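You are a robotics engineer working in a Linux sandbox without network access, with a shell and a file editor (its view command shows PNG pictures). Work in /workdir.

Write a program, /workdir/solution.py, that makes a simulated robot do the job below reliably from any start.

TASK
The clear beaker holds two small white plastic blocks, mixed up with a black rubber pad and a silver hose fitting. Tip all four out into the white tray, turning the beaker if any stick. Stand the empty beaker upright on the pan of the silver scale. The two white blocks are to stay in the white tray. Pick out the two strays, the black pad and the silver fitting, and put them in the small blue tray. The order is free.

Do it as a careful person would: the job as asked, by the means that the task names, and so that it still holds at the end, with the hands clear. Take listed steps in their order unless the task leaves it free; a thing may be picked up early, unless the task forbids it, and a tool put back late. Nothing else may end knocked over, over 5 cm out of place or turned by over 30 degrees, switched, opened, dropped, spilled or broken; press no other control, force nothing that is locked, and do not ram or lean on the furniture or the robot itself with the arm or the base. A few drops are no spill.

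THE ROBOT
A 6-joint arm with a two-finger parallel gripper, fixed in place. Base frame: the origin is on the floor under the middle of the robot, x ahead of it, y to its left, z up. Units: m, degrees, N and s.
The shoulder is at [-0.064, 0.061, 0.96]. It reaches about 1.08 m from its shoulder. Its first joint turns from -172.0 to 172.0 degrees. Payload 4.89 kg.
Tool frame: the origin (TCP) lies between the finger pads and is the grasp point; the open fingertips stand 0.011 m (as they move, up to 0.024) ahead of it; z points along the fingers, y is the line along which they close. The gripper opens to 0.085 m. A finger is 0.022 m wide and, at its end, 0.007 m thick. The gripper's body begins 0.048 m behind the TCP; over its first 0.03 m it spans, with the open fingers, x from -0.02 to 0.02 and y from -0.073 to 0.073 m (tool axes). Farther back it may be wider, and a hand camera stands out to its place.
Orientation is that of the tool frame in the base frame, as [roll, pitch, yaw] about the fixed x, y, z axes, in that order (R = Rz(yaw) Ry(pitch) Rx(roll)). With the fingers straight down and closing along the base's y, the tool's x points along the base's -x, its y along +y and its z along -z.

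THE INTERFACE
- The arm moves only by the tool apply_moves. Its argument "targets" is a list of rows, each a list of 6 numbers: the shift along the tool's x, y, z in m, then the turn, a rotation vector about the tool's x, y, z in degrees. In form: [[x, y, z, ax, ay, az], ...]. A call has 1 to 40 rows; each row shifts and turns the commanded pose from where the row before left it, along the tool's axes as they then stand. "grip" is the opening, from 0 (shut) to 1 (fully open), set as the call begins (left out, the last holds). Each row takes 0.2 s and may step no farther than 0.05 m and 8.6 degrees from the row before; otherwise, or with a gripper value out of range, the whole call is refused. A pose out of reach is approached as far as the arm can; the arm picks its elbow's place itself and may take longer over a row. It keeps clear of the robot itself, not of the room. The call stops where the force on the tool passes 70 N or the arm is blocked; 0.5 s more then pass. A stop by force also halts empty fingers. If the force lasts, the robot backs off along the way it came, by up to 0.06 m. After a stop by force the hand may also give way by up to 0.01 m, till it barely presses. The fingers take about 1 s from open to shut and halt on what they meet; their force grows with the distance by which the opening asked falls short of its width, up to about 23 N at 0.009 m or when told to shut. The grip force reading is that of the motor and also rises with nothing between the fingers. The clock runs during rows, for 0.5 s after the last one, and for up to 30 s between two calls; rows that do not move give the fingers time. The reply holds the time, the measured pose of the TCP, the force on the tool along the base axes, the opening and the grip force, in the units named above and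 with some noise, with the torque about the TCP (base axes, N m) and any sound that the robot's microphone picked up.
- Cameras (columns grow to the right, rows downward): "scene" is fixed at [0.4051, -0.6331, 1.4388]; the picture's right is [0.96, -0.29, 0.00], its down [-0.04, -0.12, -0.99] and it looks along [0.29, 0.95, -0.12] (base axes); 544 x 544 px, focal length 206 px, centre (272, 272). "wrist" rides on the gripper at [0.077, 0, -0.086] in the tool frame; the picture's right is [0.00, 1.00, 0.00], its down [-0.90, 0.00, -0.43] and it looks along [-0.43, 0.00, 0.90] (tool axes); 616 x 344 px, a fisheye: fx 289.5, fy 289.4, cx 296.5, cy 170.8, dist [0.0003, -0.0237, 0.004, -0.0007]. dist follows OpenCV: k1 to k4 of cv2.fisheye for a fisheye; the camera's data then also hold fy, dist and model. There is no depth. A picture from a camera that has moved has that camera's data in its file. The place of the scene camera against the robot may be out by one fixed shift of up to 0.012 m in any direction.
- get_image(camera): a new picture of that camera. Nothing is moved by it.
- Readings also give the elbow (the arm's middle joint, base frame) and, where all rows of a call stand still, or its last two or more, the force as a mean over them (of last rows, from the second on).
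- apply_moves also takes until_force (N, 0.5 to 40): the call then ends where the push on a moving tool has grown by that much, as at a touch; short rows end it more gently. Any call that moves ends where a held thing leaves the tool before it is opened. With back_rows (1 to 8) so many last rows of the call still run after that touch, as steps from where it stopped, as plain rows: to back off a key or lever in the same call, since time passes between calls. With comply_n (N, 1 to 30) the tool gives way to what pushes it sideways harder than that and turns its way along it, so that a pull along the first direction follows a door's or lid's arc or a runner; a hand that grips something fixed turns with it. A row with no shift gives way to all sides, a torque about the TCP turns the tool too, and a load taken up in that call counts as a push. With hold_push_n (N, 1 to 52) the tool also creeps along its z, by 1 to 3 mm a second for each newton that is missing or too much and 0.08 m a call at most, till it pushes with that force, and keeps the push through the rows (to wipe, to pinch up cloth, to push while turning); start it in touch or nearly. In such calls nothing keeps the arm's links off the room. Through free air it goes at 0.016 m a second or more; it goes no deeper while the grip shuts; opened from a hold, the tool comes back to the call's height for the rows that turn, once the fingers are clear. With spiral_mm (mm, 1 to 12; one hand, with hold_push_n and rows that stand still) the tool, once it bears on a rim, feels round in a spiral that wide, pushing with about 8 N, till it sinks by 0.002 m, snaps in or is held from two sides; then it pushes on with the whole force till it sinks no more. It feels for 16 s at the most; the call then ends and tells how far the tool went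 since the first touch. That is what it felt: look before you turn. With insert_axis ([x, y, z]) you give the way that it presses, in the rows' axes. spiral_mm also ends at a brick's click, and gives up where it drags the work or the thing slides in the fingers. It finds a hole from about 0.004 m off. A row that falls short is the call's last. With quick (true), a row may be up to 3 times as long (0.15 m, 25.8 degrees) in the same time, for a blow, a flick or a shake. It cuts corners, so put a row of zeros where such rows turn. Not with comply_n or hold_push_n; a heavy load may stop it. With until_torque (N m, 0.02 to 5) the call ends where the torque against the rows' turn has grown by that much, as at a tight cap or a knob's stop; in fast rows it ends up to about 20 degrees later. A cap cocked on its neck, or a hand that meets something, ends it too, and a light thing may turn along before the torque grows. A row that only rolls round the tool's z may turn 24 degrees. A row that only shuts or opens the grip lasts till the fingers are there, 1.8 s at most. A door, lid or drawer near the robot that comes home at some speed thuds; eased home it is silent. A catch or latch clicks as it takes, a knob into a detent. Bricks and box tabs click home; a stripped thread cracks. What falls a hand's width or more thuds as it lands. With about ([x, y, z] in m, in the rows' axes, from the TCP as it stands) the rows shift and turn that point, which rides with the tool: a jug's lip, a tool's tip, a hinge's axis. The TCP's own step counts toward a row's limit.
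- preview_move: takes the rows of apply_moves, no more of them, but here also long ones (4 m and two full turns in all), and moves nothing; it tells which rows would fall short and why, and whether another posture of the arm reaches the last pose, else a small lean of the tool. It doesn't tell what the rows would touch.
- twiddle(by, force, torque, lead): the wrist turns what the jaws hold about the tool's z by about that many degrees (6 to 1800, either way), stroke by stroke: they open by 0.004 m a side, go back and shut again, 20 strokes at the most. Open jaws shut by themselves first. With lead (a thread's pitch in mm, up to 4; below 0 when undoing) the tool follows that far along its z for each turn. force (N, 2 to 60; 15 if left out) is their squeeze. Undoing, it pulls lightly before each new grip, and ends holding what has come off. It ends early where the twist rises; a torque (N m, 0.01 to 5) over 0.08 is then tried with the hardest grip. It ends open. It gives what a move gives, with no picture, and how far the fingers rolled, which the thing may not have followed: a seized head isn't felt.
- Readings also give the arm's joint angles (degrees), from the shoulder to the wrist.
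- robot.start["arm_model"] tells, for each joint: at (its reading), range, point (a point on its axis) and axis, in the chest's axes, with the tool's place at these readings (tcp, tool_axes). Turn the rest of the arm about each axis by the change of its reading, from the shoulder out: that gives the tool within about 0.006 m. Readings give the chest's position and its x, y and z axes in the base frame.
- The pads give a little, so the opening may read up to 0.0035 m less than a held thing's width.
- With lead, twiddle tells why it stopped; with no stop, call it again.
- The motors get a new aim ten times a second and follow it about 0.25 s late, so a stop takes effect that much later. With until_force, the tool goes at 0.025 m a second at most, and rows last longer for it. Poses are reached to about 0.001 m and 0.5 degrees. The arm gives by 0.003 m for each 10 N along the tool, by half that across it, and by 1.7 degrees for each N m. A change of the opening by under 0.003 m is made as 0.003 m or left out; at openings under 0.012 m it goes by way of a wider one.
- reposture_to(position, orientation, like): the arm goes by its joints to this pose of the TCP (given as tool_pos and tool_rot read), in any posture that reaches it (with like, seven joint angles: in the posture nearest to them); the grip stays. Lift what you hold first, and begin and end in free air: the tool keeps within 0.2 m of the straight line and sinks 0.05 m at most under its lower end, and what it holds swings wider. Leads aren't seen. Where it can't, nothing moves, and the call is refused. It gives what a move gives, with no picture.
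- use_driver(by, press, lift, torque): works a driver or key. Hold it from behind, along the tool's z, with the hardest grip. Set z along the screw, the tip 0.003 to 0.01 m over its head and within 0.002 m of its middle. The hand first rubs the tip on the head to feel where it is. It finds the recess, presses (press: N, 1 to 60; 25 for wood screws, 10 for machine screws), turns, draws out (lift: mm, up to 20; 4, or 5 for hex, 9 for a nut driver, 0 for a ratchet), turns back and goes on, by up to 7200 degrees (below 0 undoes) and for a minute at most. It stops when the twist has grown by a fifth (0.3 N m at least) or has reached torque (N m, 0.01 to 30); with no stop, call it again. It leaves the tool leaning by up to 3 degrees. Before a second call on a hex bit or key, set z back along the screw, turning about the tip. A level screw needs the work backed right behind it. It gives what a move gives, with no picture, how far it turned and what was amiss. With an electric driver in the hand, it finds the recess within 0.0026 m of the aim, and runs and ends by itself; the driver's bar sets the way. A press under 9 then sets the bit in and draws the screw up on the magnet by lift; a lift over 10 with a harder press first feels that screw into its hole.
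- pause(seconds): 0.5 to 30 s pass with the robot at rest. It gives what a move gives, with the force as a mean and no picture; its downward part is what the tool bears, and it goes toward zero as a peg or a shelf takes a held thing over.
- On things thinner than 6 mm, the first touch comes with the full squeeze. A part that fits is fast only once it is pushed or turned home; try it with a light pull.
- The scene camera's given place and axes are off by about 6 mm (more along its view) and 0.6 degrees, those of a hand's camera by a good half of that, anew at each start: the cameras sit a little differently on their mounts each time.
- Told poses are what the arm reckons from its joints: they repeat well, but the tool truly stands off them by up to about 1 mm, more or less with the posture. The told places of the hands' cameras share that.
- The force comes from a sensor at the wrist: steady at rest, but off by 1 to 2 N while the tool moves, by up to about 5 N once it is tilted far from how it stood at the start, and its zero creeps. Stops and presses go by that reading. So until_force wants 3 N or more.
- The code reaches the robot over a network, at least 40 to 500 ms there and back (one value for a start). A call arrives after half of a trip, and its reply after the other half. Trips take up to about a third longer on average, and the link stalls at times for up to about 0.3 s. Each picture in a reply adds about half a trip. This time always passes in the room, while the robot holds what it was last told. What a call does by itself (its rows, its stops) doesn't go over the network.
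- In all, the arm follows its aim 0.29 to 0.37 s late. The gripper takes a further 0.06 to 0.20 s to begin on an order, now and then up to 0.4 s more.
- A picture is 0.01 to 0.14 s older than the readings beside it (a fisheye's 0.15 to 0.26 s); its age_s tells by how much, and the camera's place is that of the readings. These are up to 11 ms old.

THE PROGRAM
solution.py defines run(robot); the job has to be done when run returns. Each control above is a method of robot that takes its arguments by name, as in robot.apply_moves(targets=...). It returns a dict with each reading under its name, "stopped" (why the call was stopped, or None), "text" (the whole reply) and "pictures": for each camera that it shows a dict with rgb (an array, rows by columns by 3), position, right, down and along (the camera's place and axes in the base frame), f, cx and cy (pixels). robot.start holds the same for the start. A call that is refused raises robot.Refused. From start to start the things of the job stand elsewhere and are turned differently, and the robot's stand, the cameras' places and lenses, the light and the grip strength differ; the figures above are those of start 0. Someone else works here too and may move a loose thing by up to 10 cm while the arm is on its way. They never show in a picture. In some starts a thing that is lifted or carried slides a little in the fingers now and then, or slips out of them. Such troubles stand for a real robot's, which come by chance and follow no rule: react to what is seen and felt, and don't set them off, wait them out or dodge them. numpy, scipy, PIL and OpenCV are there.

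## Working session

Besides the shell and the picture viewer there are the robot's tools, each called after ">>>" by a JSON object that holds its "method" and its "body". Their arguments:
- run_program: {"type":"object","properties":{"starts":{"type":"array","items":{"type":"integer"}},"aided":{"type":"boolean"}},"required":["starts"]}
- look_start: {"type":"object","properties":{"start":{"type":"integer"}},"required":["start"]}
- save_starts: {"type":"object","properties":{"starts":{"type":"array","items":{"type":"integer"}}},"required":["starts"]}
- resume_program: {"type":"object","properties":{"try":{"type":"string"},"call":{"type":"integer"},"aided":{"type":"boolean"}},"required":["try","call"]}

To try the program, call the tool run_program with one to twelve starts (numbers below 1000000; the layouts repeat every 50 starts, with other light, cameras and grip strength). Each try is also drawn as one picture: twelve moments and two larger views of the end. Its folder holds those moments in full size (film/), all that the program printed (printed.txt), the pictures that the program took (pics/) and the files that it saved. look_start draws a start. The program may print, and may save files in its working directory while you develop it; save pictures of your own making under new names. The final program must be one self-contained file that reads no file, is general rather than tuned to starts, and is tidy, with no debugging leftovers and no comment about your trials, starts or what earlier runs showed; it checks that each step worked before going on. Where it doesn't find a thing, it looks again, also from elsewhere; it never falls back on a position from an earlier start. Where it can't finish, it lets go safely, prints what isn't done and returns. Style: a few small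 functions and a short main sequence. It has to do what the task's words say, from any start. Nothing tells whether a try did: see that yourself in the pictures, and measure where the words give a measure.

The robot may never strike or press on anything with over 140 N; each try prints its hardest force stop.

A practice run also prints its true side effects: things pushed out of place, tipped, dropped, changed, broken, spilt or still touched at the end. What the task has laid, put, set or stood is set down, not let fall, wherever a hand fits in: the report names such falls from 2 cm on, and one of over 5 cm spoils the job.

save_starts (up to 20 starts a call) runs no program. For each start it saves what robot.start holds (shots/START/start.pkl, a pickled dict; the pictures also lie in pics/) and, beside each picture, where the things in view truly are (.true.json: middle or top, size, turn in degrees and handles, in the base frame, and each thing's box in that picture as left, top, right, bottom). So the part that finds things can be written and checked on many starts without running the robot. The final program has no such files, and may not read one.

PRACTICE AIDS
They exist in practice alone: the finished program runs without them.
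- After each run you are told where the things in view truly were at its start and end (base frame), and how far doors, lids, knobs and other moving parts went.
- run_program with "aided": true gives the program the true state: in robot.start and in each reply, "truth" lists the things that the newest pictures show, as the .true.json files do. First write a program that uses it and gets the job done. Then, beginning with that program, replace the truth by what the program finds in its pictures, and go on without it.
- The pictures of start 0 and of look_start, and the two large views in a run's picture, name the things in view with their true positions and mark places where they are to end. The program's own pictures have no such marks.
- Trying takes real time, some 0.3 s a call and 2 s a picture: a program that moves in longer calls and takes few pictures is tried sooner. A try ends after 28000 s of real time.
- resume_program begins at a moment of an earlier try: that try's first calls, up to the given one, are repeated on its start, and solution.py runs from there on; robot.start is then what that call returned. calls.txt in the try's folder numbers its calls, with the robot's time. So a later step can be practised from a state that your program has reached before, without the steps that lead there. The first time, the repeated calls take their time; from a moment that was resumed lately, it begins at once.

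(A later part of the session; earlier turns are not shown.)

```bash
cd /workdir && cat src/d_parts.py src/e_eye.py
```

```text
# The small parts, lying and standing. The x of a lying stray runs along its axis.
ROUND, FLAT = area(0.014, 0.014, 0.007), 0.007 + 1j * np.linspace(-0.003, 0.003, 7)
HEXAGON = [("edge", np.r_[FLAT, -FLAT] * cis(angle), np.full(14, cis(angle)), 1.15) for angle in (0, 60, 120)]
FITTING = [
    Shape("fitting", 0.007, 360, [("collar", *area(0.003, 0.012, 0, 0.01), 0.6), ("black", *area(0.01, 0.011, 0, 0.003), 0.8),
                                  ("dark edge", *outline(0.014, 0.0125, 0.001, 0.0045), 1)], area(0.0235, 0.0165)[0]),
    Shape("fitting", 0.023, 1, [("collar", *area(0.013, 0.013, 0.0065), 1)], area(0.016, 0.016, 0.008)[0]),
    Shape("fitting", 0.023, 60, [*HEXAGON, ("pale", *ROUND, 0.9)], area(0.016, 0.016, 0.008)[0])]
PAD = [
    Shape("pad", 0.006, 360, [("black", *area(0.008, 0.013, 0.002), 1), ("dark edge", *outline(0.009, 0.014, 0.002), 1),
                              ("edge", *outline(0.02, 0.004, 0.001, 0.0155), 0.6)],
          np.r_[area(0.01, 0.015, 0.002)[0], area(0.021, 0.004, 0, 0.015)[0]]),
    Shape("pad", 0.009, 1, [("black", *ROUND, 1.1), ("dark edge", *outline(0.014, 0.014, 0.007), 1.2)], area(0.015, 0.015, 0.0075)[0])]
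BLOCK = [
    Shape("block", height, 180, [("bright edge", *outline(*size, 0.0005), 1), ("pale", *area(*size), 1)], area(*size)[0])
    for height, size in ((0.010, (0.018, 0.016)), (0.017, (0.017, 0.010)))]
INSIDE = 0.066 + 0.056j


def footprint(part):
    return part.spot + part.shape.body * cis(part.yaw)


def box_distance(points, half):
    """How far points lie outside a box round the origin; below 0 inside it."""
    x, y = abs(points.real) - half.real, abs(points.imag) - half.imag
    return np.hypot(np.maximum(x, 0), np.maximum(y, 0)) + np.minimum(np.maximum(x, y), 0)


def room_in(tray, points):
    return -box_distance((points - tray.spot) / cis(tray.yaw), INSIDE)


def parts_in(view, tray):
    """The fitting, the pad and the blocks, as far as they show in the white tray."""
    parts = []
    for shapes, count, least in ((FITTING, 1, 0.35), (PAD, 1, 0.4), (BLOCK, 2, 0.77)):
        found = [f for shape in shapes for f in match([view], shape, tray.spot, 0.085, 0.0006, TRAY_FLOOR,
                                                      lambda spots: room_in(tray, spots) > 0.002)]
        for part in sorted(found, key=lambda f: -f.score):
            free = all(abs(footprint(other) - part.spot).min() > 0.002 for other in parts)
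            if count and part.score > least and free and room_in(tray, footprint(part)).min() > -0.004:
                parts.append(part)
                count -= 1
    return parts


def covered_in(view, tray):
    """The square millimetres of the blue tray's floor that something covers."""
    spots = tray.spot + np.add.outer(np.arange(-44, 45) * 1j, np.arange(-24, 25)) * 0.001 * cis(tray.yaw)
    rgb = view.flat(np.dstack([spots.real, spots.imag, np.full(spots.shape, TRAY_FLOOR + 0.005)]))[0]
    red, green, blue = np.moveaxis(rgb, -1, 0)
    grey, dark = blueness(rgb) < 0.6 * np.median(blueness(rgb)), blue < 0.45 * np.median(blue)
    teal = (green - red) / (abs(blue - red) + 1)
    return spots[ndimage.binary_opening(grey | dark | (teal > np.median(teal) + 0.15))]


# ---------------------------------------------------------------- choosing a grip or a drag

FINGER = 0.012 + 0.011j  # its thickness above the very tip, and half its width
STEM = Shape("pad", 0.03, 1, [], area(0.004, 0.004, 0.002)[0])
Grip = namedtuple("Grip", "merit spot angle width opening height part")
Drag = namedtuple("Drag", "spot angle closing")


def obstacles_for(part, things):
    return np.concatenate([footprint(thing) for thing in things if thing is not part])


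def pinches(part, obstacles, height):
    """Ways to pinch a part with the fingertips at this height; the merit is about the room that they have."""
    body = footprint(part) - part.spot
    for angle in part.yaw + np.arange(0, 180, 6):
        own, others = body / cis(angle), (obstacles - part.spot) / cis(angle)
        skew = abs(np.sin(np.radians(2 * (angle - part.yaw)))) if part.shape.period >= 180 else 0
        for aside in np.linspace(-0.024, 0.024, 33):
            between, held = (own.real[abs(own.imag - aside) < reach] for reach in (0.0125, 0.005))
            if not len(held) or np.ptp(held) < 0.9 * np.ptp(between):
                continue
            middle, width = complex((between.min() + between.max()) / 2, aside), np.ptp(between)
            flaws = 0.1 * abs(aside) + 0.15 * (width - 0.014) + 0.002 * skew + 0.12 * (height - 0.002)
            for gap in (0.002, 0.003, 0.0045):
                room = box_distance(others - middle, FINGER + width / 2 + gap).min()
                yield Grip(min(room, gap) + 0.1 * min(room, 0.01) - flaws, part.spot + middle * cis(angle), angle,
                           width, width + 2 * gap, height, part)


def grips(parts, things):
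    """All grips on these parts, the best first; a standing pad can be taken by its stem, over the flat things."""
    choices, tall = [], [thing for thing in things if thing.shape.height > 0.015]
    for part in parts:
        choices += pinches(part, obstacles_for(part, things), 0.002)
        if part.shape is PAD[1]:
            choices += pinches(part._replace(shape=STEM), obstacles_for(part, tall), 0.018)
    return sorted(choices, key=lambda grip: -grip.merit)


def free_spot(grip, parts, tray):
    """Where in the tray the fingers can set a part down, as far as may be from the other parts."""
    others = np.array([part.spot for part in parts if part is not grip.part])
    spots = [spot for spot in tray.spot + area(0.08, 0.06)[0] * cis(tray.yaw)
             if box_distance((footprint(tray) - spot) / cis(grip.angle), FINGER + grip.width / 2 + 0.006).min() > 0.005]
    return max(spots, key=lambda spot: abs(others - spot).min())


def drags(part, tray):
    """Ways to draw a part toward the tray's middle by its top, with the shut fingertips clear of the walls."""
    local, limit = (part.spot - tray.spot) / cis(tray.yaw), INSIDE - FINGER - 0.002 - 0.002j
    clipped = complex(np.clip(local.real, -limit.real, limit.real), np.clip(local.imag, -limit.imag, limit.imag))
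    along_wall = tray.yaw + 90 * (INSIDE.real - abs(local.real) < INSIDE.imag - abs(local.imag))
    for turn in (0, 45, -45):
        yield Drag(tray.spot + clipped * cis(tray.yaw), np.angle(tray.spot - part.spot, deg=True) + turn, along_wall)


# ---------------------------------------------------------------- finding things

# A viewpoint: the camera's height over the thing, the tool's roll and least lean, how far the thing is
# to the side, and the angle between the fingers and the line of sight.
Viewpoint = namedtuple("Viewpoint", "height roll lean aside aim", defaults=(0, 0, 0, 18))
SURE = 0.35
REACHES = [(BLUE_TRAY, 1.12), (SCALE, 0.96), (WHITE_TRAY, 0.93), (BEAKER, 0.85)]


class Eye:
    """Looks with the hand camera and keeps where the things were last seen."""

    def __init__(self, arm):
        self.arm, self.places = arm, {}
        self.shift = self.clear = self.last = self.earlier = None

    def view(self):
        picture, clear = self.arm.picture(), self.clear.copy()
        if self.arm.width < OPEN - 0.005:
            clear[185:] = False
        if self.arm.has_beaker:
            clear[:, round(picture["cx"]) - 100:round(picture["cx"]) + 100] = False
        return View(picture, self.shift, clear)

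    def sweep(self, bearings, lean):
        """Pictures of the room in front of the robot, from high up."""
        arm, pictures = self.arm, []
        arm.grip(OPEN)
        for bearing in sorted(bearings, reverse=bool(arm.bearing(arm.pose.spot) > np.mean(bearings))):
            arm.travel(Pose(arm.column + 0.45 * cis(bearing), BENCH + 0.4, bearing, lean), BENCH + 0.3)
            pictures.append(arm.picture())
        if self.shift is None:
            self.shift, self.clear = calibrate(pictures, *arm.measured())
        return [View(picture, self.shift, self.clear) for picture in pictures]

    def look(self, spot, z, viewpoint):
        def pose(lean):
            heading = self.arm.bearing(spot) + (10 if viewpoint.roll else 0)
            ahead = viewpoint.height * np.tan(np.radians(lean + viewpoint.aim * np.cos(np.radians(viewpoint.roll))))
            camera = spot + (1j * viewpoint.aside - ahead) * cis(heading)
            return placing(CAMERA, Pose(camera, z + viewpoint.height, heading, lean, viewpoint.roll))
        self.arm.travel(self.arm.least_lean(map(pose, range(viewpoint.lean, 56, 5))))
        return self.view()

    def locate(self, shape, viewpoints):
        """Where a thing is now: looks where it was, then from the other viewpoints, and follows it if it has moved."""
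        guess = self.places.pop(shape.name)
        for viewpoint in viewpoints:
            for _ in range(3):
                self.last = self.look(guess.spot, guess.ground + shape.height, viewpoint)
                found = match([self.last], shape, guess.spot, 0.13, 0.0015, guess.ground)
                if not found or found[0].score < SURE * 0.7:
                    break
                moved, guess = abs(found[0].spot - guess.spot) > 0.025, found[0]
                if not moved and guess.score > SURE:
                    self.places[shape.name] = guess
                    return guess
                if not moved:
                    break
        raise Trouble(f"the {shape.name} is not where it was")

    def confirms(self, guess):
        self.places[guess.shape.name] = guess
        try:
            return self.locate(guess.shape, [Viewpoint(0.3)])
        except Trouble:
            return None

    def survey(self):
        """Finds the things whose place isn't known in a sweep, and makes sure of each from close by."""
        for bearings, lean in ((range(-75, 76, 25), 5), (range(-88, 89, 25), 20)):
            wanted = [(shape, reach) for shape, reach in REACHES if shape.name not in self.places]
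            views = self.sweep(bearings, lean) if wanted else []
            self.earlier = self.earlier or views
            missing = [shape.name for shape, reach in wanted if not any(map(
                self.confirms, match(views, shape, self.arm.column, reach, 0.003, allowed=lambda spots: spots.real > -0.05)[:3]))]
        if missing:
            raise Trouble(f"the {' and the '.join(missing)} did not show")


def let_go(arm, eye):
    """Stands a held beaker back where it was taken, and lifts the open hand clear."""
    if arm.has_beaker:
        arm.go(raised(arm.pose, 0.03))
        stand_beaker(arm, eye, eye.places["beaker"].spot, eye.places["beaker"].ground)
    arm.go(raised(arm.pose, 0.08))
    arm.grip(OPEN)


def persistent(step):
    """After a trouble the hand lets go, what went out of sight is found anew, and the step starts over."""
    def attempts(arm, eye, *args):
        for tries_left in (3, 2, 1, 0):
            try:
                eye.survey()
                return step(arm, eye, *args)
            except Trouble:
                let_go(arm, eye)
                if not tries_left:
                    raise
    return attempts
```

```bash
cd /workdir && cat src/f_beaker.py src/g_strays.py src/h_main.py; cat build.sh harness.py mkres.py
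```

```text
# ---------------------------------------------------------------- the beaker

SLANT = 55  # the tool's lean while it holds the beaker upright
OVER_BEAKER = [Viewpoint(0.16), Viewpoint(0.25), Viewpoint(0.25, aside=0.1)]

# The way of the pouring lip: the beaker's tilt, how far the lip is past the tray's middle, its height over the bench.
LIP_DOWN = [(55, -0.016, 0.15), (80, -0.016, 0.075), (90, -0.016, 0.053), (100, -0.016, 0.033)]
LIP_BACK = [(112, -0.018, 0.024), (125, -0.024, 0.019), (135, -0.028, 0.032)]
LIP_SHAKE = [(150, -0.02, 0.05), (140, -0.02, 0.045)] * 3
LIP_UP = [(135, -0.026, 0.055), (105, -0.016, 0.085), (80, -0.016, 0.11), (55, -0.016, 0.16)]


def on_beaker(point, height):
    """A point of the held beaker in the tool frame; it is given from the middle of the base, x away from the hand."""
    return frame(Pose(0j, 0, 0, SLANT))[1].inv().apply([point.real + 0.004, point.imag, height - 0.066])


def beaker_at(arm, spot, z):
    """The pose that holds the beaker upright there, turned aside as far as the elbow needs."""
    for heading in arm.bearing(spot) - np.arange(15, 101, 5):
        if arm.radius(spot - 0.248 * cis(heading)) > 0.335:
            break
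    return placing(on_beaker(0, 0), Pose(spot, z, heading, SLANT))


def past_beaker(arm, eye, shape):
    """Locates a thing beside the held beaker, first from the side that the arm comes from."""
    side = np.sign(arm.bearing(arm.pose.spot) - arm.bearing(eye.places[shape.name].spot)) or 1
    return eye.locate(shape, [Viewpoint(0.3, aside=0.22 * side), Viewpoint(0.3, aside=-0.22 * side)])


def check_hold(arm, eye):
    """Makes sure that the dark edge of the beaker's base shows where it should."""
    view, (position, turn) = eye.view(), arm.measured()
    heights = np.arange(-0.007, 0.0111, 0.0005)
    arcs = [turn.apply([on_beaker(point, z) for point in 0.0335 * cis(np.linspace(135, 225, 25))]) for z in heights]
    light = shade(view.flat(position + np.array(arcs))[0])
    depth = np.percentile(np.minimum(light[:-8], light[8:]) - light[4:-4], 65, axis=1).max()
    if depth < 0.3:
        raise Trouble("the beaker has slid in the fingers")
    return float(depth)


def shows_through_beaker(arm, eye, thing):
    """Whether a thing under the held beaker is still in place; the glass shrinks it toward the sides."""
    picture = arm.picture()
    rows, columns = np.indices(picture["rgb"].shape[:2], np.float32)
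    columns -= picture["cx"]
    rgb = cv2.remap(picture["rgb"], picture["cx"] + columns / (1 + (columns / 175) ** 2), rows, cv2.INTER_LINEAR)
    found = match([View({**picture, "rgb": rgb}, eye.shift, eye.clear)], thing.shape, thing.spot, 0.05, 0.0015)
    return bool(found) and found[0].score > 0.3 and abs(found[0].spot - thing.spot) < 0.01


def take_beaker(arm, eye):
    arm.grip(OPEN)
    beaker = eye.locate(BEAKER, OVER_BEAKER)
    hold = beaker_at(arm, beaker.spot, beaker.ground)
    before = placing((0, 0, 0.05), hold)
    arm.go(Pose(beaker.spot - 0.05 * cis(hold.heading), beaker.ground + 0.135, hold.heading, 30), before)
    if not arm.feel(hold, pace=0.12):
        arm.go(before)
        raise Trouble("a finger touched something beside the beaker")
    arm.grip(0)
    if not 0.06 < arm.width < 0.076:
        arm.grip(OPEN)
        raise Trouble("the fingers missed the beaker")
    arm.go(raised(hold, 0.085), pace=0.5)
    check_hold(arm, eye)


def stand_beaker(arm, eye, spot, ground):
    """Lowers the beaker till it touches, however it has slid in the fingers, and lets go."""
    down = beaker_at(arm, spot, ground)
    arm.travel(raised(down, 0.06), BENCH + (0.23 if abs(arm.pose.spot - spot) > 0.1 else 0))
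    if arm.feel(raised(down, -0.028), pace=0.08):
        raise Trouble("the beaker did not touch down")
    arm.grip(OPEN)
    eye.places["beaker"] = eye.places["beaker"]._replace(spot=spot, ground=ground)
    back = placing((0, 0, 0.06), arm.pose)
    arm.go(back, raised(back, 0.08)._replace(lean=30))


def plan_pour(arm, eye, spot, stages, lift):
    """The poses of each stage, with the hand as nearly along the bench as the arm allows."""
    along_bench = wrap(eye.places["scale"].yaw - arm.bearing(spot))
    for heading in arm.bearing(spot) + np.clip(along_bench, -90, -60) - np.array([*range(0, 70, 7), -7, -14]):
        plan = [[placing(on_beaker(0.035, 0.095), Pose(spot + past * cis(heading), BENCH + z + lift, heading, SLANT - tilt))
                 for tilt, past, z in stage] for stage in stages]
        if arm.reaches([raised(pose, 0, 0.02 * cis(arm.bearing(spot))) for pose in sum(plan, [])]) and arm.reaches(sum(plan, [])):
            return plan
    raise Trouble("the white tray is out of reach")


@persistent
def pour(arm, eye, shake=False):
    """Tips the beaker over its far lip and draws that back along the white tray's floor, so that nothing bounces."""
    if not arm.has_beaker:
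        take_beaker(arm, eye)
    for _ in range(2):
        tray = past_beaker(arm, eye, WHITE_TRAY)
        down, back, out = plan_pour(arm, eye, tray.spot, [LIP_DOWN, LIP_BACK, LIP_SHAKE * shake + LIP_UP], 0.018 * shake)
        arm.travel(down[0], BENCH + 0.2)
        if shows_through_beaker(arm, eye, tray):
            break
    check_hold(arm, eye)
    arm.go(*down, pace=0.4)
    arm.go(*back, pace=0.06)
    arm.go(*out)


def pan_of(scale):
    return scale.spot + 0.017j * cis(scale.yaw)


def is_on_pan(eye):
    pan = pan_of(eye.locate(SCALE, [Viewpoint(0.3), Viewpoint(0.3, aside=0.1)]))
    return abs(eye.locate(BEAKER, OVER_BEAKER).spot - pan) < 0.03


@persistent
def weigh(arm, eye):
    if not arm.has_beaker:
        if is_on_pan(eye):
            return
        take_beaker(arm, eye)
    stand_beaker(arm, eye, pan_of(past_beaker(arm, eye, SCALE)), PAN)
    if not is_on_pan(eye):
        raise Trouble("the beaker is off the middle of the pan")


# ---------------------------------------------------------------- the strays

TIP = 0.0235  # how far the nearly shut fingertips stand ahead of the TCP
OVERHEAD = [Viewpoint(0.18, 180, 20), Viewpoint(0.24, 180, 25), Viewpoint(0.32)]
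OVER_BLUE = [Viewpoint(0.17, 180, 20, aim=10), Viewpoint(0.28, 180, 20, aim=10)]
STRAYS = {"fitting": FITTING, "pad": PAD}


@persistent
def look_into_tray(arm, eye, expected):
    """The white tray and the parts in it; looks from elsewhere too if fewer show than expected."""
    arm.grip(OPEN)
    sights = []
    for first in range(len(OVERHEAD)):
        tray = eye.locate(WHITE_TRAY, OVERHEAD[first:])
        sights.append((tray, parts_in(eye.last, tray)))
        if len(sights[-1][1]) >= expected:
            break
    return max(sights, key=lambda sight: len(sight[1]))


def is_on_bench(eye, part):
    """Whether a part lies where the bench was bare earlier, and shows at the same spot from another side."""
    maps = evidence(eye.earlier, ["black", "collar"], part.spot, 4, 0.002, BENCH + part.shape.height)[1]
    if max(values.real.max() for values in maps.values()) > 0.5:
        return False
    views = [eye.look(part.spot, BENCH, Viewpoint(0.22, 180, 20, aside)) for aside in (-0.07, 0.07)]
    again = [match([view], part.shape, part.spot, 0.004, 0.0006) for view in views]
    return all(found and found[0].score > 0.4 and abs(found[0].spot - part.spot) < 0.004 for found in again)


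def find_lost(eye, names):
    """A stray that has fallen on the bench round the two trays."""
    white, blue = (eye.places[name].spot for name in ("white tray", "blue tray"))
    for spot in np.linspace(white, blue, int(abs(blue - white) / 0.1) + 2):
        view = eye.look(spot, BENCH, OVERHEAD[1])
        found = [f for name in names for shape in STRAYS[name] for f in match([view], shape, spot, 0.14, 0.0008)]
        for part in sorted(found, key=lambda f: -f.score):
            if part.score > 0.5 and is_on_bench(eye, part):
                return part
    raise Trouble(f"the {' and the '.join(names)} did not show")


def pointing_down(arm, eye, spot, angle, height):
    """The fingertips at a height over the spot, closing along the angle, the camera toward the bench's free front."""
    heading = arm.bearing(spot)
    away = heading + np.clip(wrap(eye.places["scale"].yaw + 90 - heading), -60, 60)
    roll = heading - away + wrap(away - angle - 90, 180)
    return arm.least_lean(placing((0, 0, TIP), Pose(spot, height, heading, lean, roll)) for lean in range(0, 31, 3))


def lower(arm, pose, opening):
    """Brings the fingers down into the tray; False if they touched something on the way."""
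    arm.travel(raised(pose, 0.05), BENCH + 0.13)
    arm.grip(opening)
    arm.go(raised(pose, 0.034), pace=0.5)
    return arm.feel(pose) or arm.pose.z < pose.z + 0.004


def drag_free(arm, eye, drag):
    """Lays the shut fingertips lightly on a part, and slides, rolls or topples it away from the wall."""
    if not lower(arm, pointing_down(arm, eye, drag.spot, drag.closing, TRAY_FLOOR + 0.003), 0):
        arm.follow(arm.path([raised(arm.pose, 0, 0.022 * cis(drag.angle))], 0.07), hold_push_n=2)
    arm.go(raised(arm.pose, 0.05), pace=0.5)


def pick(arm, eye, grip):
    low = pointing_down(arm, eye, grip.spot, grip.angle, grip.part.ground + grip.height)
    if not lower(arm, low, grip.opening):
        raise Trouble("the fingers did not get down between the parts")
    arm.grip(0)
    if not grip.width - 0.008 < arm.width < max(grip.width, 0.005) + 0.0013:
        arm.grip(arm.width + 0.006)
        raise Trouble("the fingers did not close on one part alone")
    arm.go(raised(low, 0.043), pace=0.4)
    return low


def set_down(arm, low):
    arm.travel(raised(low, 0.035))
    arm.feel(low)
    arm.grip(arm.width + 0.012)
    arm.go(placing((0, 0, 0.05), arm.pose), pace=0.5)
    arm.grip(OPEN)


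def move_aside(arm, eye, grip, spot):
    set_down(arm, raised(pick(arm, eye, grip), 0, spot - grip.spot))


def move_to_blue(arm, eye, grip):
    """Sets the stray down in a free half of the blue tray, or back where it lay if that tray doesn't show."""
    taken = pick(arm, eye, grip)
    position, turn = frame(taken)
    middle = footprint(grip.part).mean()
    held = turn.inv().apply([middle.real, middle.imag, grip.part.ground + 0.007] - position)
    try:
        blue = eye.locate(BLUE_TRAY, OVER_BLUE)
    except Trouble:
        set_down(arm, taken)
        raise
    covered = covered_in(eye.last, blue)
    spot = min(blue.spot + np.array([-0.021j, 0.021j]) * cis(blue.yaw),
               key=lambda s: max(np.sum(abs(covered - s) < 0.022), 30) - arm.radius(s))
    set_down(arm, arm.least_lean(placing(held, Pose(spot, TRAY_FLOOR + 0.008 + 0.00012 * lean, arm.bearing(spot) + 10, lean, 180))
                                 for lean in range(20, 56, 5)))


def moves(eye, strays, parts, tray):
    """What may be done next, the most promising first: take a stray, else make room for the fingers."""
    things = [*parts, tray, eye.places["blue tray"]]
    direct, inside = grips(strays, things), [stray for stray in strays if stray in parts]
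    yield from ((move_to_blue, grip) for grip in direct[:1] if grip.merit > 0.001)
    near = [part for part in parts if part not in strays and any(abs(part.spot - s.spot) < 0.04 for s in inside)]
    yield from ((move_aside, grip, free_spot(grip, parts, tray)) for grip in grips(near, things)[:1] if grip.merit > 0.0005)
    yield from ((drag_free, drag) for turn in zip(*(drags(stray, tray) for stray in inside)) for drag in turn)
    yield from ((move_to_blue, grip) for grip in direct if grip.merit > -0.002)


@persistent
def covered_area(arm, eye):
    blue = eye.locate(BLUE_TRAY, OVER_BLUE)
    return len(covered_in(eye.last, blue))


def sort_strays(arm, eye):
    """A stray counts as moved once more of the blue tray's floor is covered than before."""
    left, covered, tried = list(STRAYS), 0, []
    for _ in range(10):
        tray, parts = look_into_tray(arm, eye, 2 + len(left))
        strays = [part for part in parts if part.shape.name in left] or [find_lost(eye, left)]
        for action, move, *args in moves(eye, strays, parts, tray):
            if all(abs(move.spot - other.spot) > 0.003 or abs(wrap(move.angle - other.angle, 180)) > 12 for other in tried):
                break
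        else:
            break
        tried.append(move)
        try:
            action(arm, eye, move, *args)
        except Trouble:
            let_go(arm, eye)
        if action is move_to_blue and (now := covered_area(arm, eye)) > covered + 60:
            left.remove(move.part.shape.name)
            covered = now
        if not left:
            return
    raise Trouble(f"the {' and the '.join(left)} could not be moved")


# ---------------------------------------------------------------- the job

def pour_rest(arm, eye):
    if len(look_into_tray(arm, eye, 4)[1]) < 4:
        pour(arm, eye, True)
        weigh(arm, eye)


def check_blocks(arm, eye):
    names = [part.shape.name for part in look_into_tray(arm, eye, 2)[1]]
    if names != ["block", "block"]:
        raise Trouble(f"the white tray shows {names}")


def run(robot):
    arm = Arm(robot)
    eye = Eye(arm)
    steps = [("tip the beaker out", pour),
             ("stand it on the scale", weigh),
             ("get all four parts into the white tray", pour_rest),
             ("move the strays to the blue tray", sort_strays),
             ("leave just the two blocks in the white tray", check_blocks),
             ("leave the beaker on the pan", weigh)]
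    try:
        while steps:
            steps[0][1](arm, eye)
            steps.pop(0)
        arm.go(raised(arm.pose, 0.1))
    except (Trouble, robot.Refused) as trouble:
        print(f"Stopped, because {trouble}. Not done:", "; ".join(name for name, _ in steps))
#!/bin/bash
# build.sh final | dev | assist
cd /workdir; cat src/[a-z]_*.py > solution.py
[ "$1" = dev ] && { echo "ASSIST=False" >> solution.py; cat harness.py >> solution.py; }
[ "$1" = assist ] && { echo "ASSIST=True" >> solution.py; cat harness.py >> solution.py; }
python -c "import solution" && wc -l solution.py


# ======== dev harness (not part of the final program)
import pickle, sys, traceback
LOG=[];EV=[]
NAMES={'beaker':'lab beaker','white tray':'weighing tray','blue tray':'spacer tray','scale':'bench scale pan','pad':'spare clamp pad','fitting':'hose fitting','block':'guide block'}
TRUE={}
def chain():
    f=sys._getframe(2);o=[]
    while f and f.f_code.co_name!='run':
        n=f.f_code.co_name
        if n[0] not in '<_': o.append(n)
        f=f.f_back
    return '/'.join(o[::-1])
def _note(r):
    for k,n in NAMES.items():
        for t in r.get('truth',[]):
            if t['name']==n and (k=='scale' or 'centre' in t):
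                p=t.get('centre',t.get('top'));s=complex(p[0],p[1])
                if k=='scale': s-=.017j*cis(t['yaw'])
                TRUE[k]=(s,t['yaw'])
class _Robot:
    def __init__(s,r): s.r=r;s.start=r.start;s.Refused=r.Refused;s.last=r.start;s.n=0;_note(r.start)
    def apply_moves(s,**k):
        r=s.last=s.r.apply_moves(**k);s.n+=1
        EV.append(dict(kind='move',n=s.n,at=chain(),rows=len(k['targets']),opt={a:b for a,b in k.items() if a!='targets'},text=r['text'] if r['stopped'] or 'sound' in r['text'] else '',
            **{a:r[a] for a in('t','stopped','tool_pos','tool_rot','width','ft_force','joint angles')}))
        return r
    def get_image(s,camera):
        r=s.r.get_image(camera=camera);_note(r);s.n+=1;at=chain()
        LOG.append(dict(tag='fan' if 'sweep' in at else at,n=s.n,pic=r['pictures'][camera],truth=r.get('truth',[]),p=np.array(s.last['tool_pos']),
            R=Rotation.from_euler('xyz',s.last['tool_rot'],degrees=True).as_matrix(),width=s.last['width'],t=s.last['t']))
        return r
    def __getattr__(s,a): return getattr(s.r,a)
def _spy(name):
    f=globals()[name]
    def _g(*a,**k):
        e=dict(kind=name,at=chain(),pic=len(LOG)-1,args=[x for x in a if isinstance(x,(Grip,Drag,Found,float,int,complex,str))]);EV.append(e)
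        try: e['out']=out=f(*a,**k)
        except Trouble as t: e['out']='Trouble '+str(t);raise
        return out
    globals()[name]=_g
_match=match
def match(views,shape,centre,radius,*a,**k):
    out=_match(views,shape,centre,radius,*a,**k)
    if shape.name in('beaker','white tray','blue tray','scale'):
        T=TRUE.get(shape.name);e=dict(kind='match',name=shape.name,at=chain(),pic=len(LOG)-1,nviews=len(views),out=[f[:3] for f in out],true=T,centre=centre,args=a[:2]);EV.append(e)
        if ASSIST and T and (not out or abs(out[0].spot-T[0])>(.03 if len(views)>1 else .008) or (len(views)==1 and out[0].score<SURE)):
            e['assisted']=True;out=[Found(*T,.9,shape,a[1] if len(a)>1 else BENCH)]+out
    return out
for _n in('parts_in','pick','shove_apart','move_aside','drag_free','set_down','take_beaker','pour','stand_beaker','calibrate','check_hold','shows_through_beaker','find_lost','is_on_bench','covered_in','plan_pour','is_on_pan'):
    if _n in globals(): _spy(_n)
_let_go=let_go
def let_go(arm,eye):
    t=sys.exc_info()[1];print('trouble:',str(t)[:90]);EV.append(dict(kind='trouble',at=chain(),pic=len(LOG)-1,args=[],out=str(t)))
    _let_go(arm,eye)
_run=run
def run(robot):
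    try: _run(_Robot(robot))
    except Exception: traceback.print_exc(file=sys.stdout)
    finally:
        def plain(x):
            if isinstance(x,Found): return ('Found',*x[:3],x.shape.name,x.shape.height)
            if isinstance(x,Grip): return ('Grip',*x[:-1],plain(x.part))
            if isinstance(x,Drag): return ('Drag',*x)
            if isinstance(x,dict): return {k:plain(v) for k,v in x.items()}
            if isinstance(x,(list,tuple)): return [plain(v) for v in x]
            return x
        pickle.dump(LOG,open('log.pkl','wb'));pickle.dump(plain(EV),open('ev.pkl','wb'))
# mkres.py RUN [k] [testfile]: solution.py that resumes at the k-th parts_in picture; prints the call number
import sys,pickle,subprocess,re
run=sys.argv[1];k=int(sys.argv[2]) if len(sys.argv)>2 else 0
E=pickle.load(open(f'runs/{run}/ev.pkl','rb'));L=pickle.load(open(f'runs/{run}/log.pkl','rb'))
pic=[e for e in E if e['kind']=='parts_in'][k]['pic']
lines=[l for l in open(f'runs/{run}/calls.txt') if 'get_image' in l]
subprocess.run(['./build.sh','dev'])
test=open(sys.argv[3]).read() if len(sys.argv)>3 else 'def TEST(arm,eye):\n    sort_strays(arm,eye);check_blocks(arm,eye);print("done")\n'
open('solution.py','a').write(f'\nRES={run!r};PIC={pic}\n'+test+open('resume.py').read())
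print(lines[pic].strip()[:60])
```

```bash
cd /workdir && cat resume.py ev.py; python mkres.py 013_start18 1; ls runs | tail -20
```

```text
# ---- resume harness: RES=(dir, function)
def _resume(robot):
    import os
    E=pickle.load(open('/workdir/runs/'+RES+'/ev.pkl','rb'))
    arm=Arm.__new__(Arm);arm.robot=robot;arm.column=.06+0j;arm.shoulder=.96
    arm.reading=robot.apply_moves(targets=[[0]*6])
    p,R=arm.measured();s=complex(p[0],p[1]);h,b,r=R.as_euler('ZYZ',degrees=True);lean=180-b;j=arm.reading['joint angles']
    if lean<1: h=arm.bearing(s);r=h+j[-1]-j[0]
    else: h=arm.bearing(s)+wrap(h-arm.bearing(s));g=h+j[-1]-j[0];r=g+wrap(r-g)
    arm.pose=Pose(s,p[2],h,lean,r)
    eye=Eye(arm);eye.shift,eye.clear=[e for e in E if e['kind']=='calibrate'][0]['out']
    EV.append(dict(kind='calibrate',out=(eye.shift,eye.clear),args=[],pic=0,at=''))
    eye.earlier=[View(e['pic'],eye.shift,eye.clear) for e in pickle.load(open('/workdir/runs/'+RES+'/log.pkl','rb')) if e['tag']=='fan']
    for sh in(BEAKER,WHITE_TRAY,BLUE_TRAY,SCALE):
        m=[e for e in E if e['kind']=='match' and e['name']==sh.name and e['nviews']==1 and e['out'] and e['out'][0][2]>.35 and e['pic']<=PIC][-1]
        eye.places[sh.name]=Found(*m['out'][0],sh,PAN if sh is BEAKER else BENCH)
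    TEST(arm,eye)
_run=_resume
from dev import *
def events(d): return pickle.load(open(d+'/ev.pkl','rb'))
def F(x):
    sh=[s for s in FITTING+PAD+BLOCK+[STEM,BEAKER,WHITE_TRAY,BLUE_TRAY,SCALE] if s.name==x[4] and s.height==x[5]][0]
    return Found(*x[1:4],sh)
def isa(x,k): return isinstance(x,(list,tuple)) and len(x) and isinstance(x[0],str) and x[0]==k
def story(d,full=False):
    E=events(d);[e.update(i=i) for i,e in enumerate(E)];print('\n==',d)
    for e in E:
        k=e['kind']
        if k=='move':
            if e['stopped'] or full and e['opt']: print(f"   #{e['n']} t{e['t']:.0f} {e['at']} {e['opt']} z{e['tool_pos'][2]:.4f} w{e['width']*1000:.1f} f{np.array(e['ft_force'])} {(e['stopped'] or '')[:60]}")
        elif k=='match':
            T=e['true'];o=e['out']
            if full or e.get('assisted'): print(f"   match {e['name']} pic{e['pic']} {'ASSIST' if e.get('assisted') else ''}",[(round(float(x[2]),2),round(abs(x[0]-T[0])*1000) if T else None) for x in o[:2]])
        elif k=='parts_in':
            print(f"\n  parts pic{e['pic']}",' '.join(f"{x[4]}{x[5]*1000:.0f}:{x[3]:.2f}" for x in e.get('out',[])),end=';')
        elif k!='calibrate':
            g=[f"{x[7][4]} merit{x[1]*1000:.1f} w{x[4]*1000:.0f} o{x[5]*1000:.0f}" for x in e['args'] if isa(x,'Grip')]
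            g+=["drag" for x in e['args'] if isa(x,'Drag')]
            o=e.get('out')
            if not isinstance(o,str):
                if k=='covered_in': o=len(o)
                if k=='plan_pour': o=round(o[0][0][2]-np.angle(o[0][0][0]-.06,deg=True))
                if k=='check_hold': o=round(o,2)
                if k=='pick': o=[round(m['width']*1000,1) for m in E[e['i']:] if m['kind']=='move' and m['opt'].get('grip')==0][0]
            if o is not None or g or full: print(' ',k,*g,'' if o is None else o,end=';' if not full else '\n')
def trays(d,which=None):
    E=events(d);L=load(d);cal=[e for e in E if e['kind']=='calibrate'][0]['out'];ims=[];lab=[]
    for i,e in enumerate(E):
        if e['kind']=='parts_in':
            nxt=[x for x in E[i+1:] if x['kind'] in('pick','drag_free','shove_apart','parts_in')][:1]
            gs=[(Grip if isa(x,'Grip') else Drag)(*x[1:]) for n in nxt for x in n['args'] if isa(x,'Grip') or isa(x,'Drag')]
            tray=F([x for x in e['args'] if isa(x,'Found')][0])
            ims.append(draw_parts(View(L[e['pic']]['pic'],*cal),tray,[F(x) for x in e['out']],gs,cell=.0005))
            lab.append(f"{d.split('start')[-1]} p{e['pic']} "+(f"{nxt[0]['kind']} {nxt[0].get('out') if isinstance(nxt[0].get('out'),str) else ''}"[:42] if nxt and nxt[0]['kind']!='parts_in' else ''))
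    return ims[:which],lab[:which]
if __name__=='__main__':
    ims=[];lab=[]
    for d in sys.argv[2:]:
        story(d,'f' in sys.argv[1])
        if 'p' in sys.argv[1]:
            a,b=trays(d);ims+=a;lab+=b
    if ims: sheet(ims,'tmp/a.jpg',5,lab)
949 solution.py
79 200.1 s get_image
010_start14
010_start22
010_start6
010_start8
011_start14
012_start14
013_start0
013_start15
013_start17
013_start18
013_start19
013_start2
013_start3
013_start4
014_start0
014_start18
014_start19
015_start0
016_start7
017_start19
```

>>> {"method": "resume_program", "body": {"try": "013_start18", "call": 79}}

```text
start 18: the program ran to its end; ended at 408 s after 76 calls; force stops 0; side effects: none; picture: runs/018_start18/film.png
truly, at the start (base frame, m): lab beaker middle [0.554, 0.17, 0.847], turned 62.0 degrees; weighing tray middle [0.735, -0.028, 0.817], turned 24.0 degrees; bench scale pan top [0.594, 0.577, 0.818], turned -45.0 degrees; guide block middle [0.554, 0.158, 0.809], turned 62.0 degrees; weighing tray top [0.735, -0.028, 0.804], turned 24.0 degrees; guide block middle [0.538, 0.176, 0.809], turned 62.0 degrees; spare clamp pad middle [0.546, 0.191, 0.819], turned 62.0 degrees; spacer tray middle [0.894, 0.054, 0.807], turned 54.0 degrees; hose fitting middle [0.568, 0.179, 0.815], turned 62.0 degrees; tester power switch middle [0.8, 0.303, 0.864], turned to 60.0 degrees (shut 0.0, open 60.0); print button middle [0.743, 0.4, 0.89], slid to -0.0 (shut 0.0, open 0.004); mode dial middle [0.849, 0.255, 0.864], turned to 0.0 degrees (shut 0.0, open 120.0); reset button middle [0.884, 0.184, 0.86], slid to -0.0 (shut 0.0, open 0.004); printer switch middle [0.708, 0.446, 0.895], turned to 60.0 degrees (shut 0.0, open 60.0)
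truly, at the end (base frame, m): weighing tray middle [0.735, -0.028, 0.817], turned 24.0 degrees; guide block middle [0.73, -0.076, 0.809], turned 94.0 degrees; weighing tray top [0.735, -0.028, 0.804], turned 24.0 degrees; guide block middle [0.699, -0.071, 0.812], turned -99.0 degrees; spare clamp pad middle [0.911, 0.044, 0.819], turned -52.0 degrees; spacer tray middle [0.892, 0.057, 0.807], turned 54.0 degrees; hose fitting middle [0.884, 0.067, 0.811], turned 102.0 degrees; reset button middle [0.884, 0.184, 0.86], slid to -0.0 (shut 0.0, open 0.004); start button middle [0.925, 0.143, 0.86], slid to -0.0 (shut 0.0, open 0.004); mode dial middle [0.849, 0.255, 0.864], turned to 0.0 degrees (shut 0.0, open 120.0); tester power switch middle [0.8, 0.303, 0.864], turned to 60.0 degrees (shut 0.0, open 60.0); emergency stop button middle [0.965, 0.194, 0.878], slid to 0.0 (shut 0.0, open 0.008); plug-in relay middle [1.061, 0.007, 0.81], turned 135.0 degrees; relay tray middle [1.089, 0.0, 0.809], turned 135.0 degrees
truly, parts that move: tester power switch turns from 0 (shut) to 60 (open) degrees: 60 at the start, 60 to 60 on the way, 60 at the end; print button slides from 0 (shut) to 4 (open) mm: -0 at the start, -0 to -0 on the way, -0 at the end; mode dial turns from 0 (shut) to 120 (open) degrees: 0 at the start, 0 to 0 on the way, 0 at the end; reset button slides from 0 (shut) to 4 (open) mm: -0 at the start, -0 to -0 on the way, -0 at the end; printer switch turns from 0 (shut) to 60 (open) degrees: 60 at the start, 60 to 60 on the way, 60 at the end; start button slides from 0 (shut) to 4 (open) mm: -0 at the start, -0 to -0 on the way, -0 at the end; emergency stop button slides from 0 (shut) to 8 (open) mm: 0 at the start, 0 to 0 on the way, 0 at the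 end; bench scale tare button slides from 0 (shut) to 2 (open) mm: -0 at the start, -0 to -0 on the way, -0 at the end
trouble: the fingers did not get down between the parts
done
```

```bash
cd /workdir && python ev.py p runs/018_start18; ./build.sh dev
```

```text
== runs/018_start18

  parts pic0 fitting7:0.86 pad9:0.60 block10:0.97 block17:0.96;  pick pad merit5.2 w3 o12 Trouble the fingers did not get down between the parts;   #10 t229 TEST/sort_strays/move_to_blue/pick/lower/feel/follow {'until_force': 4} z0.8574 w12.4 f[-0.1 -0.1  0.1] stopped in row 13: the force on the tool changed by as much 
  trouble the fingers did not get down between the parts;  covered_in 0;
  parts pic2 fitting7:0.86 pad9:0.65 block10:0.97 block17:0.96;  drag_free drag ;   #25 t274 TEST/sort_strays/drag_free/lower/feel/follow {'until_force': 4} z0.8405 w0.0 f[ 0.1 -0.3  0.4] stopped in row 13: the force on the tool changed by as much 

  parts pic3 fitting7:0.87 pad9:0.61 block10:0.97 block17:0.96;  pick pad merit5.2 w3 o12 4.7;  covered_in 0;  covered_in 169;
  parts pic6 fitting7:0.91 block17:0.97 block10:0.96;  pick fitting merit4.2 w15 o24 16.1;  covered_in 177;  covered_in 466;
  parts pic9 block10:0.96 block17:0.95;949 solution.py
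```

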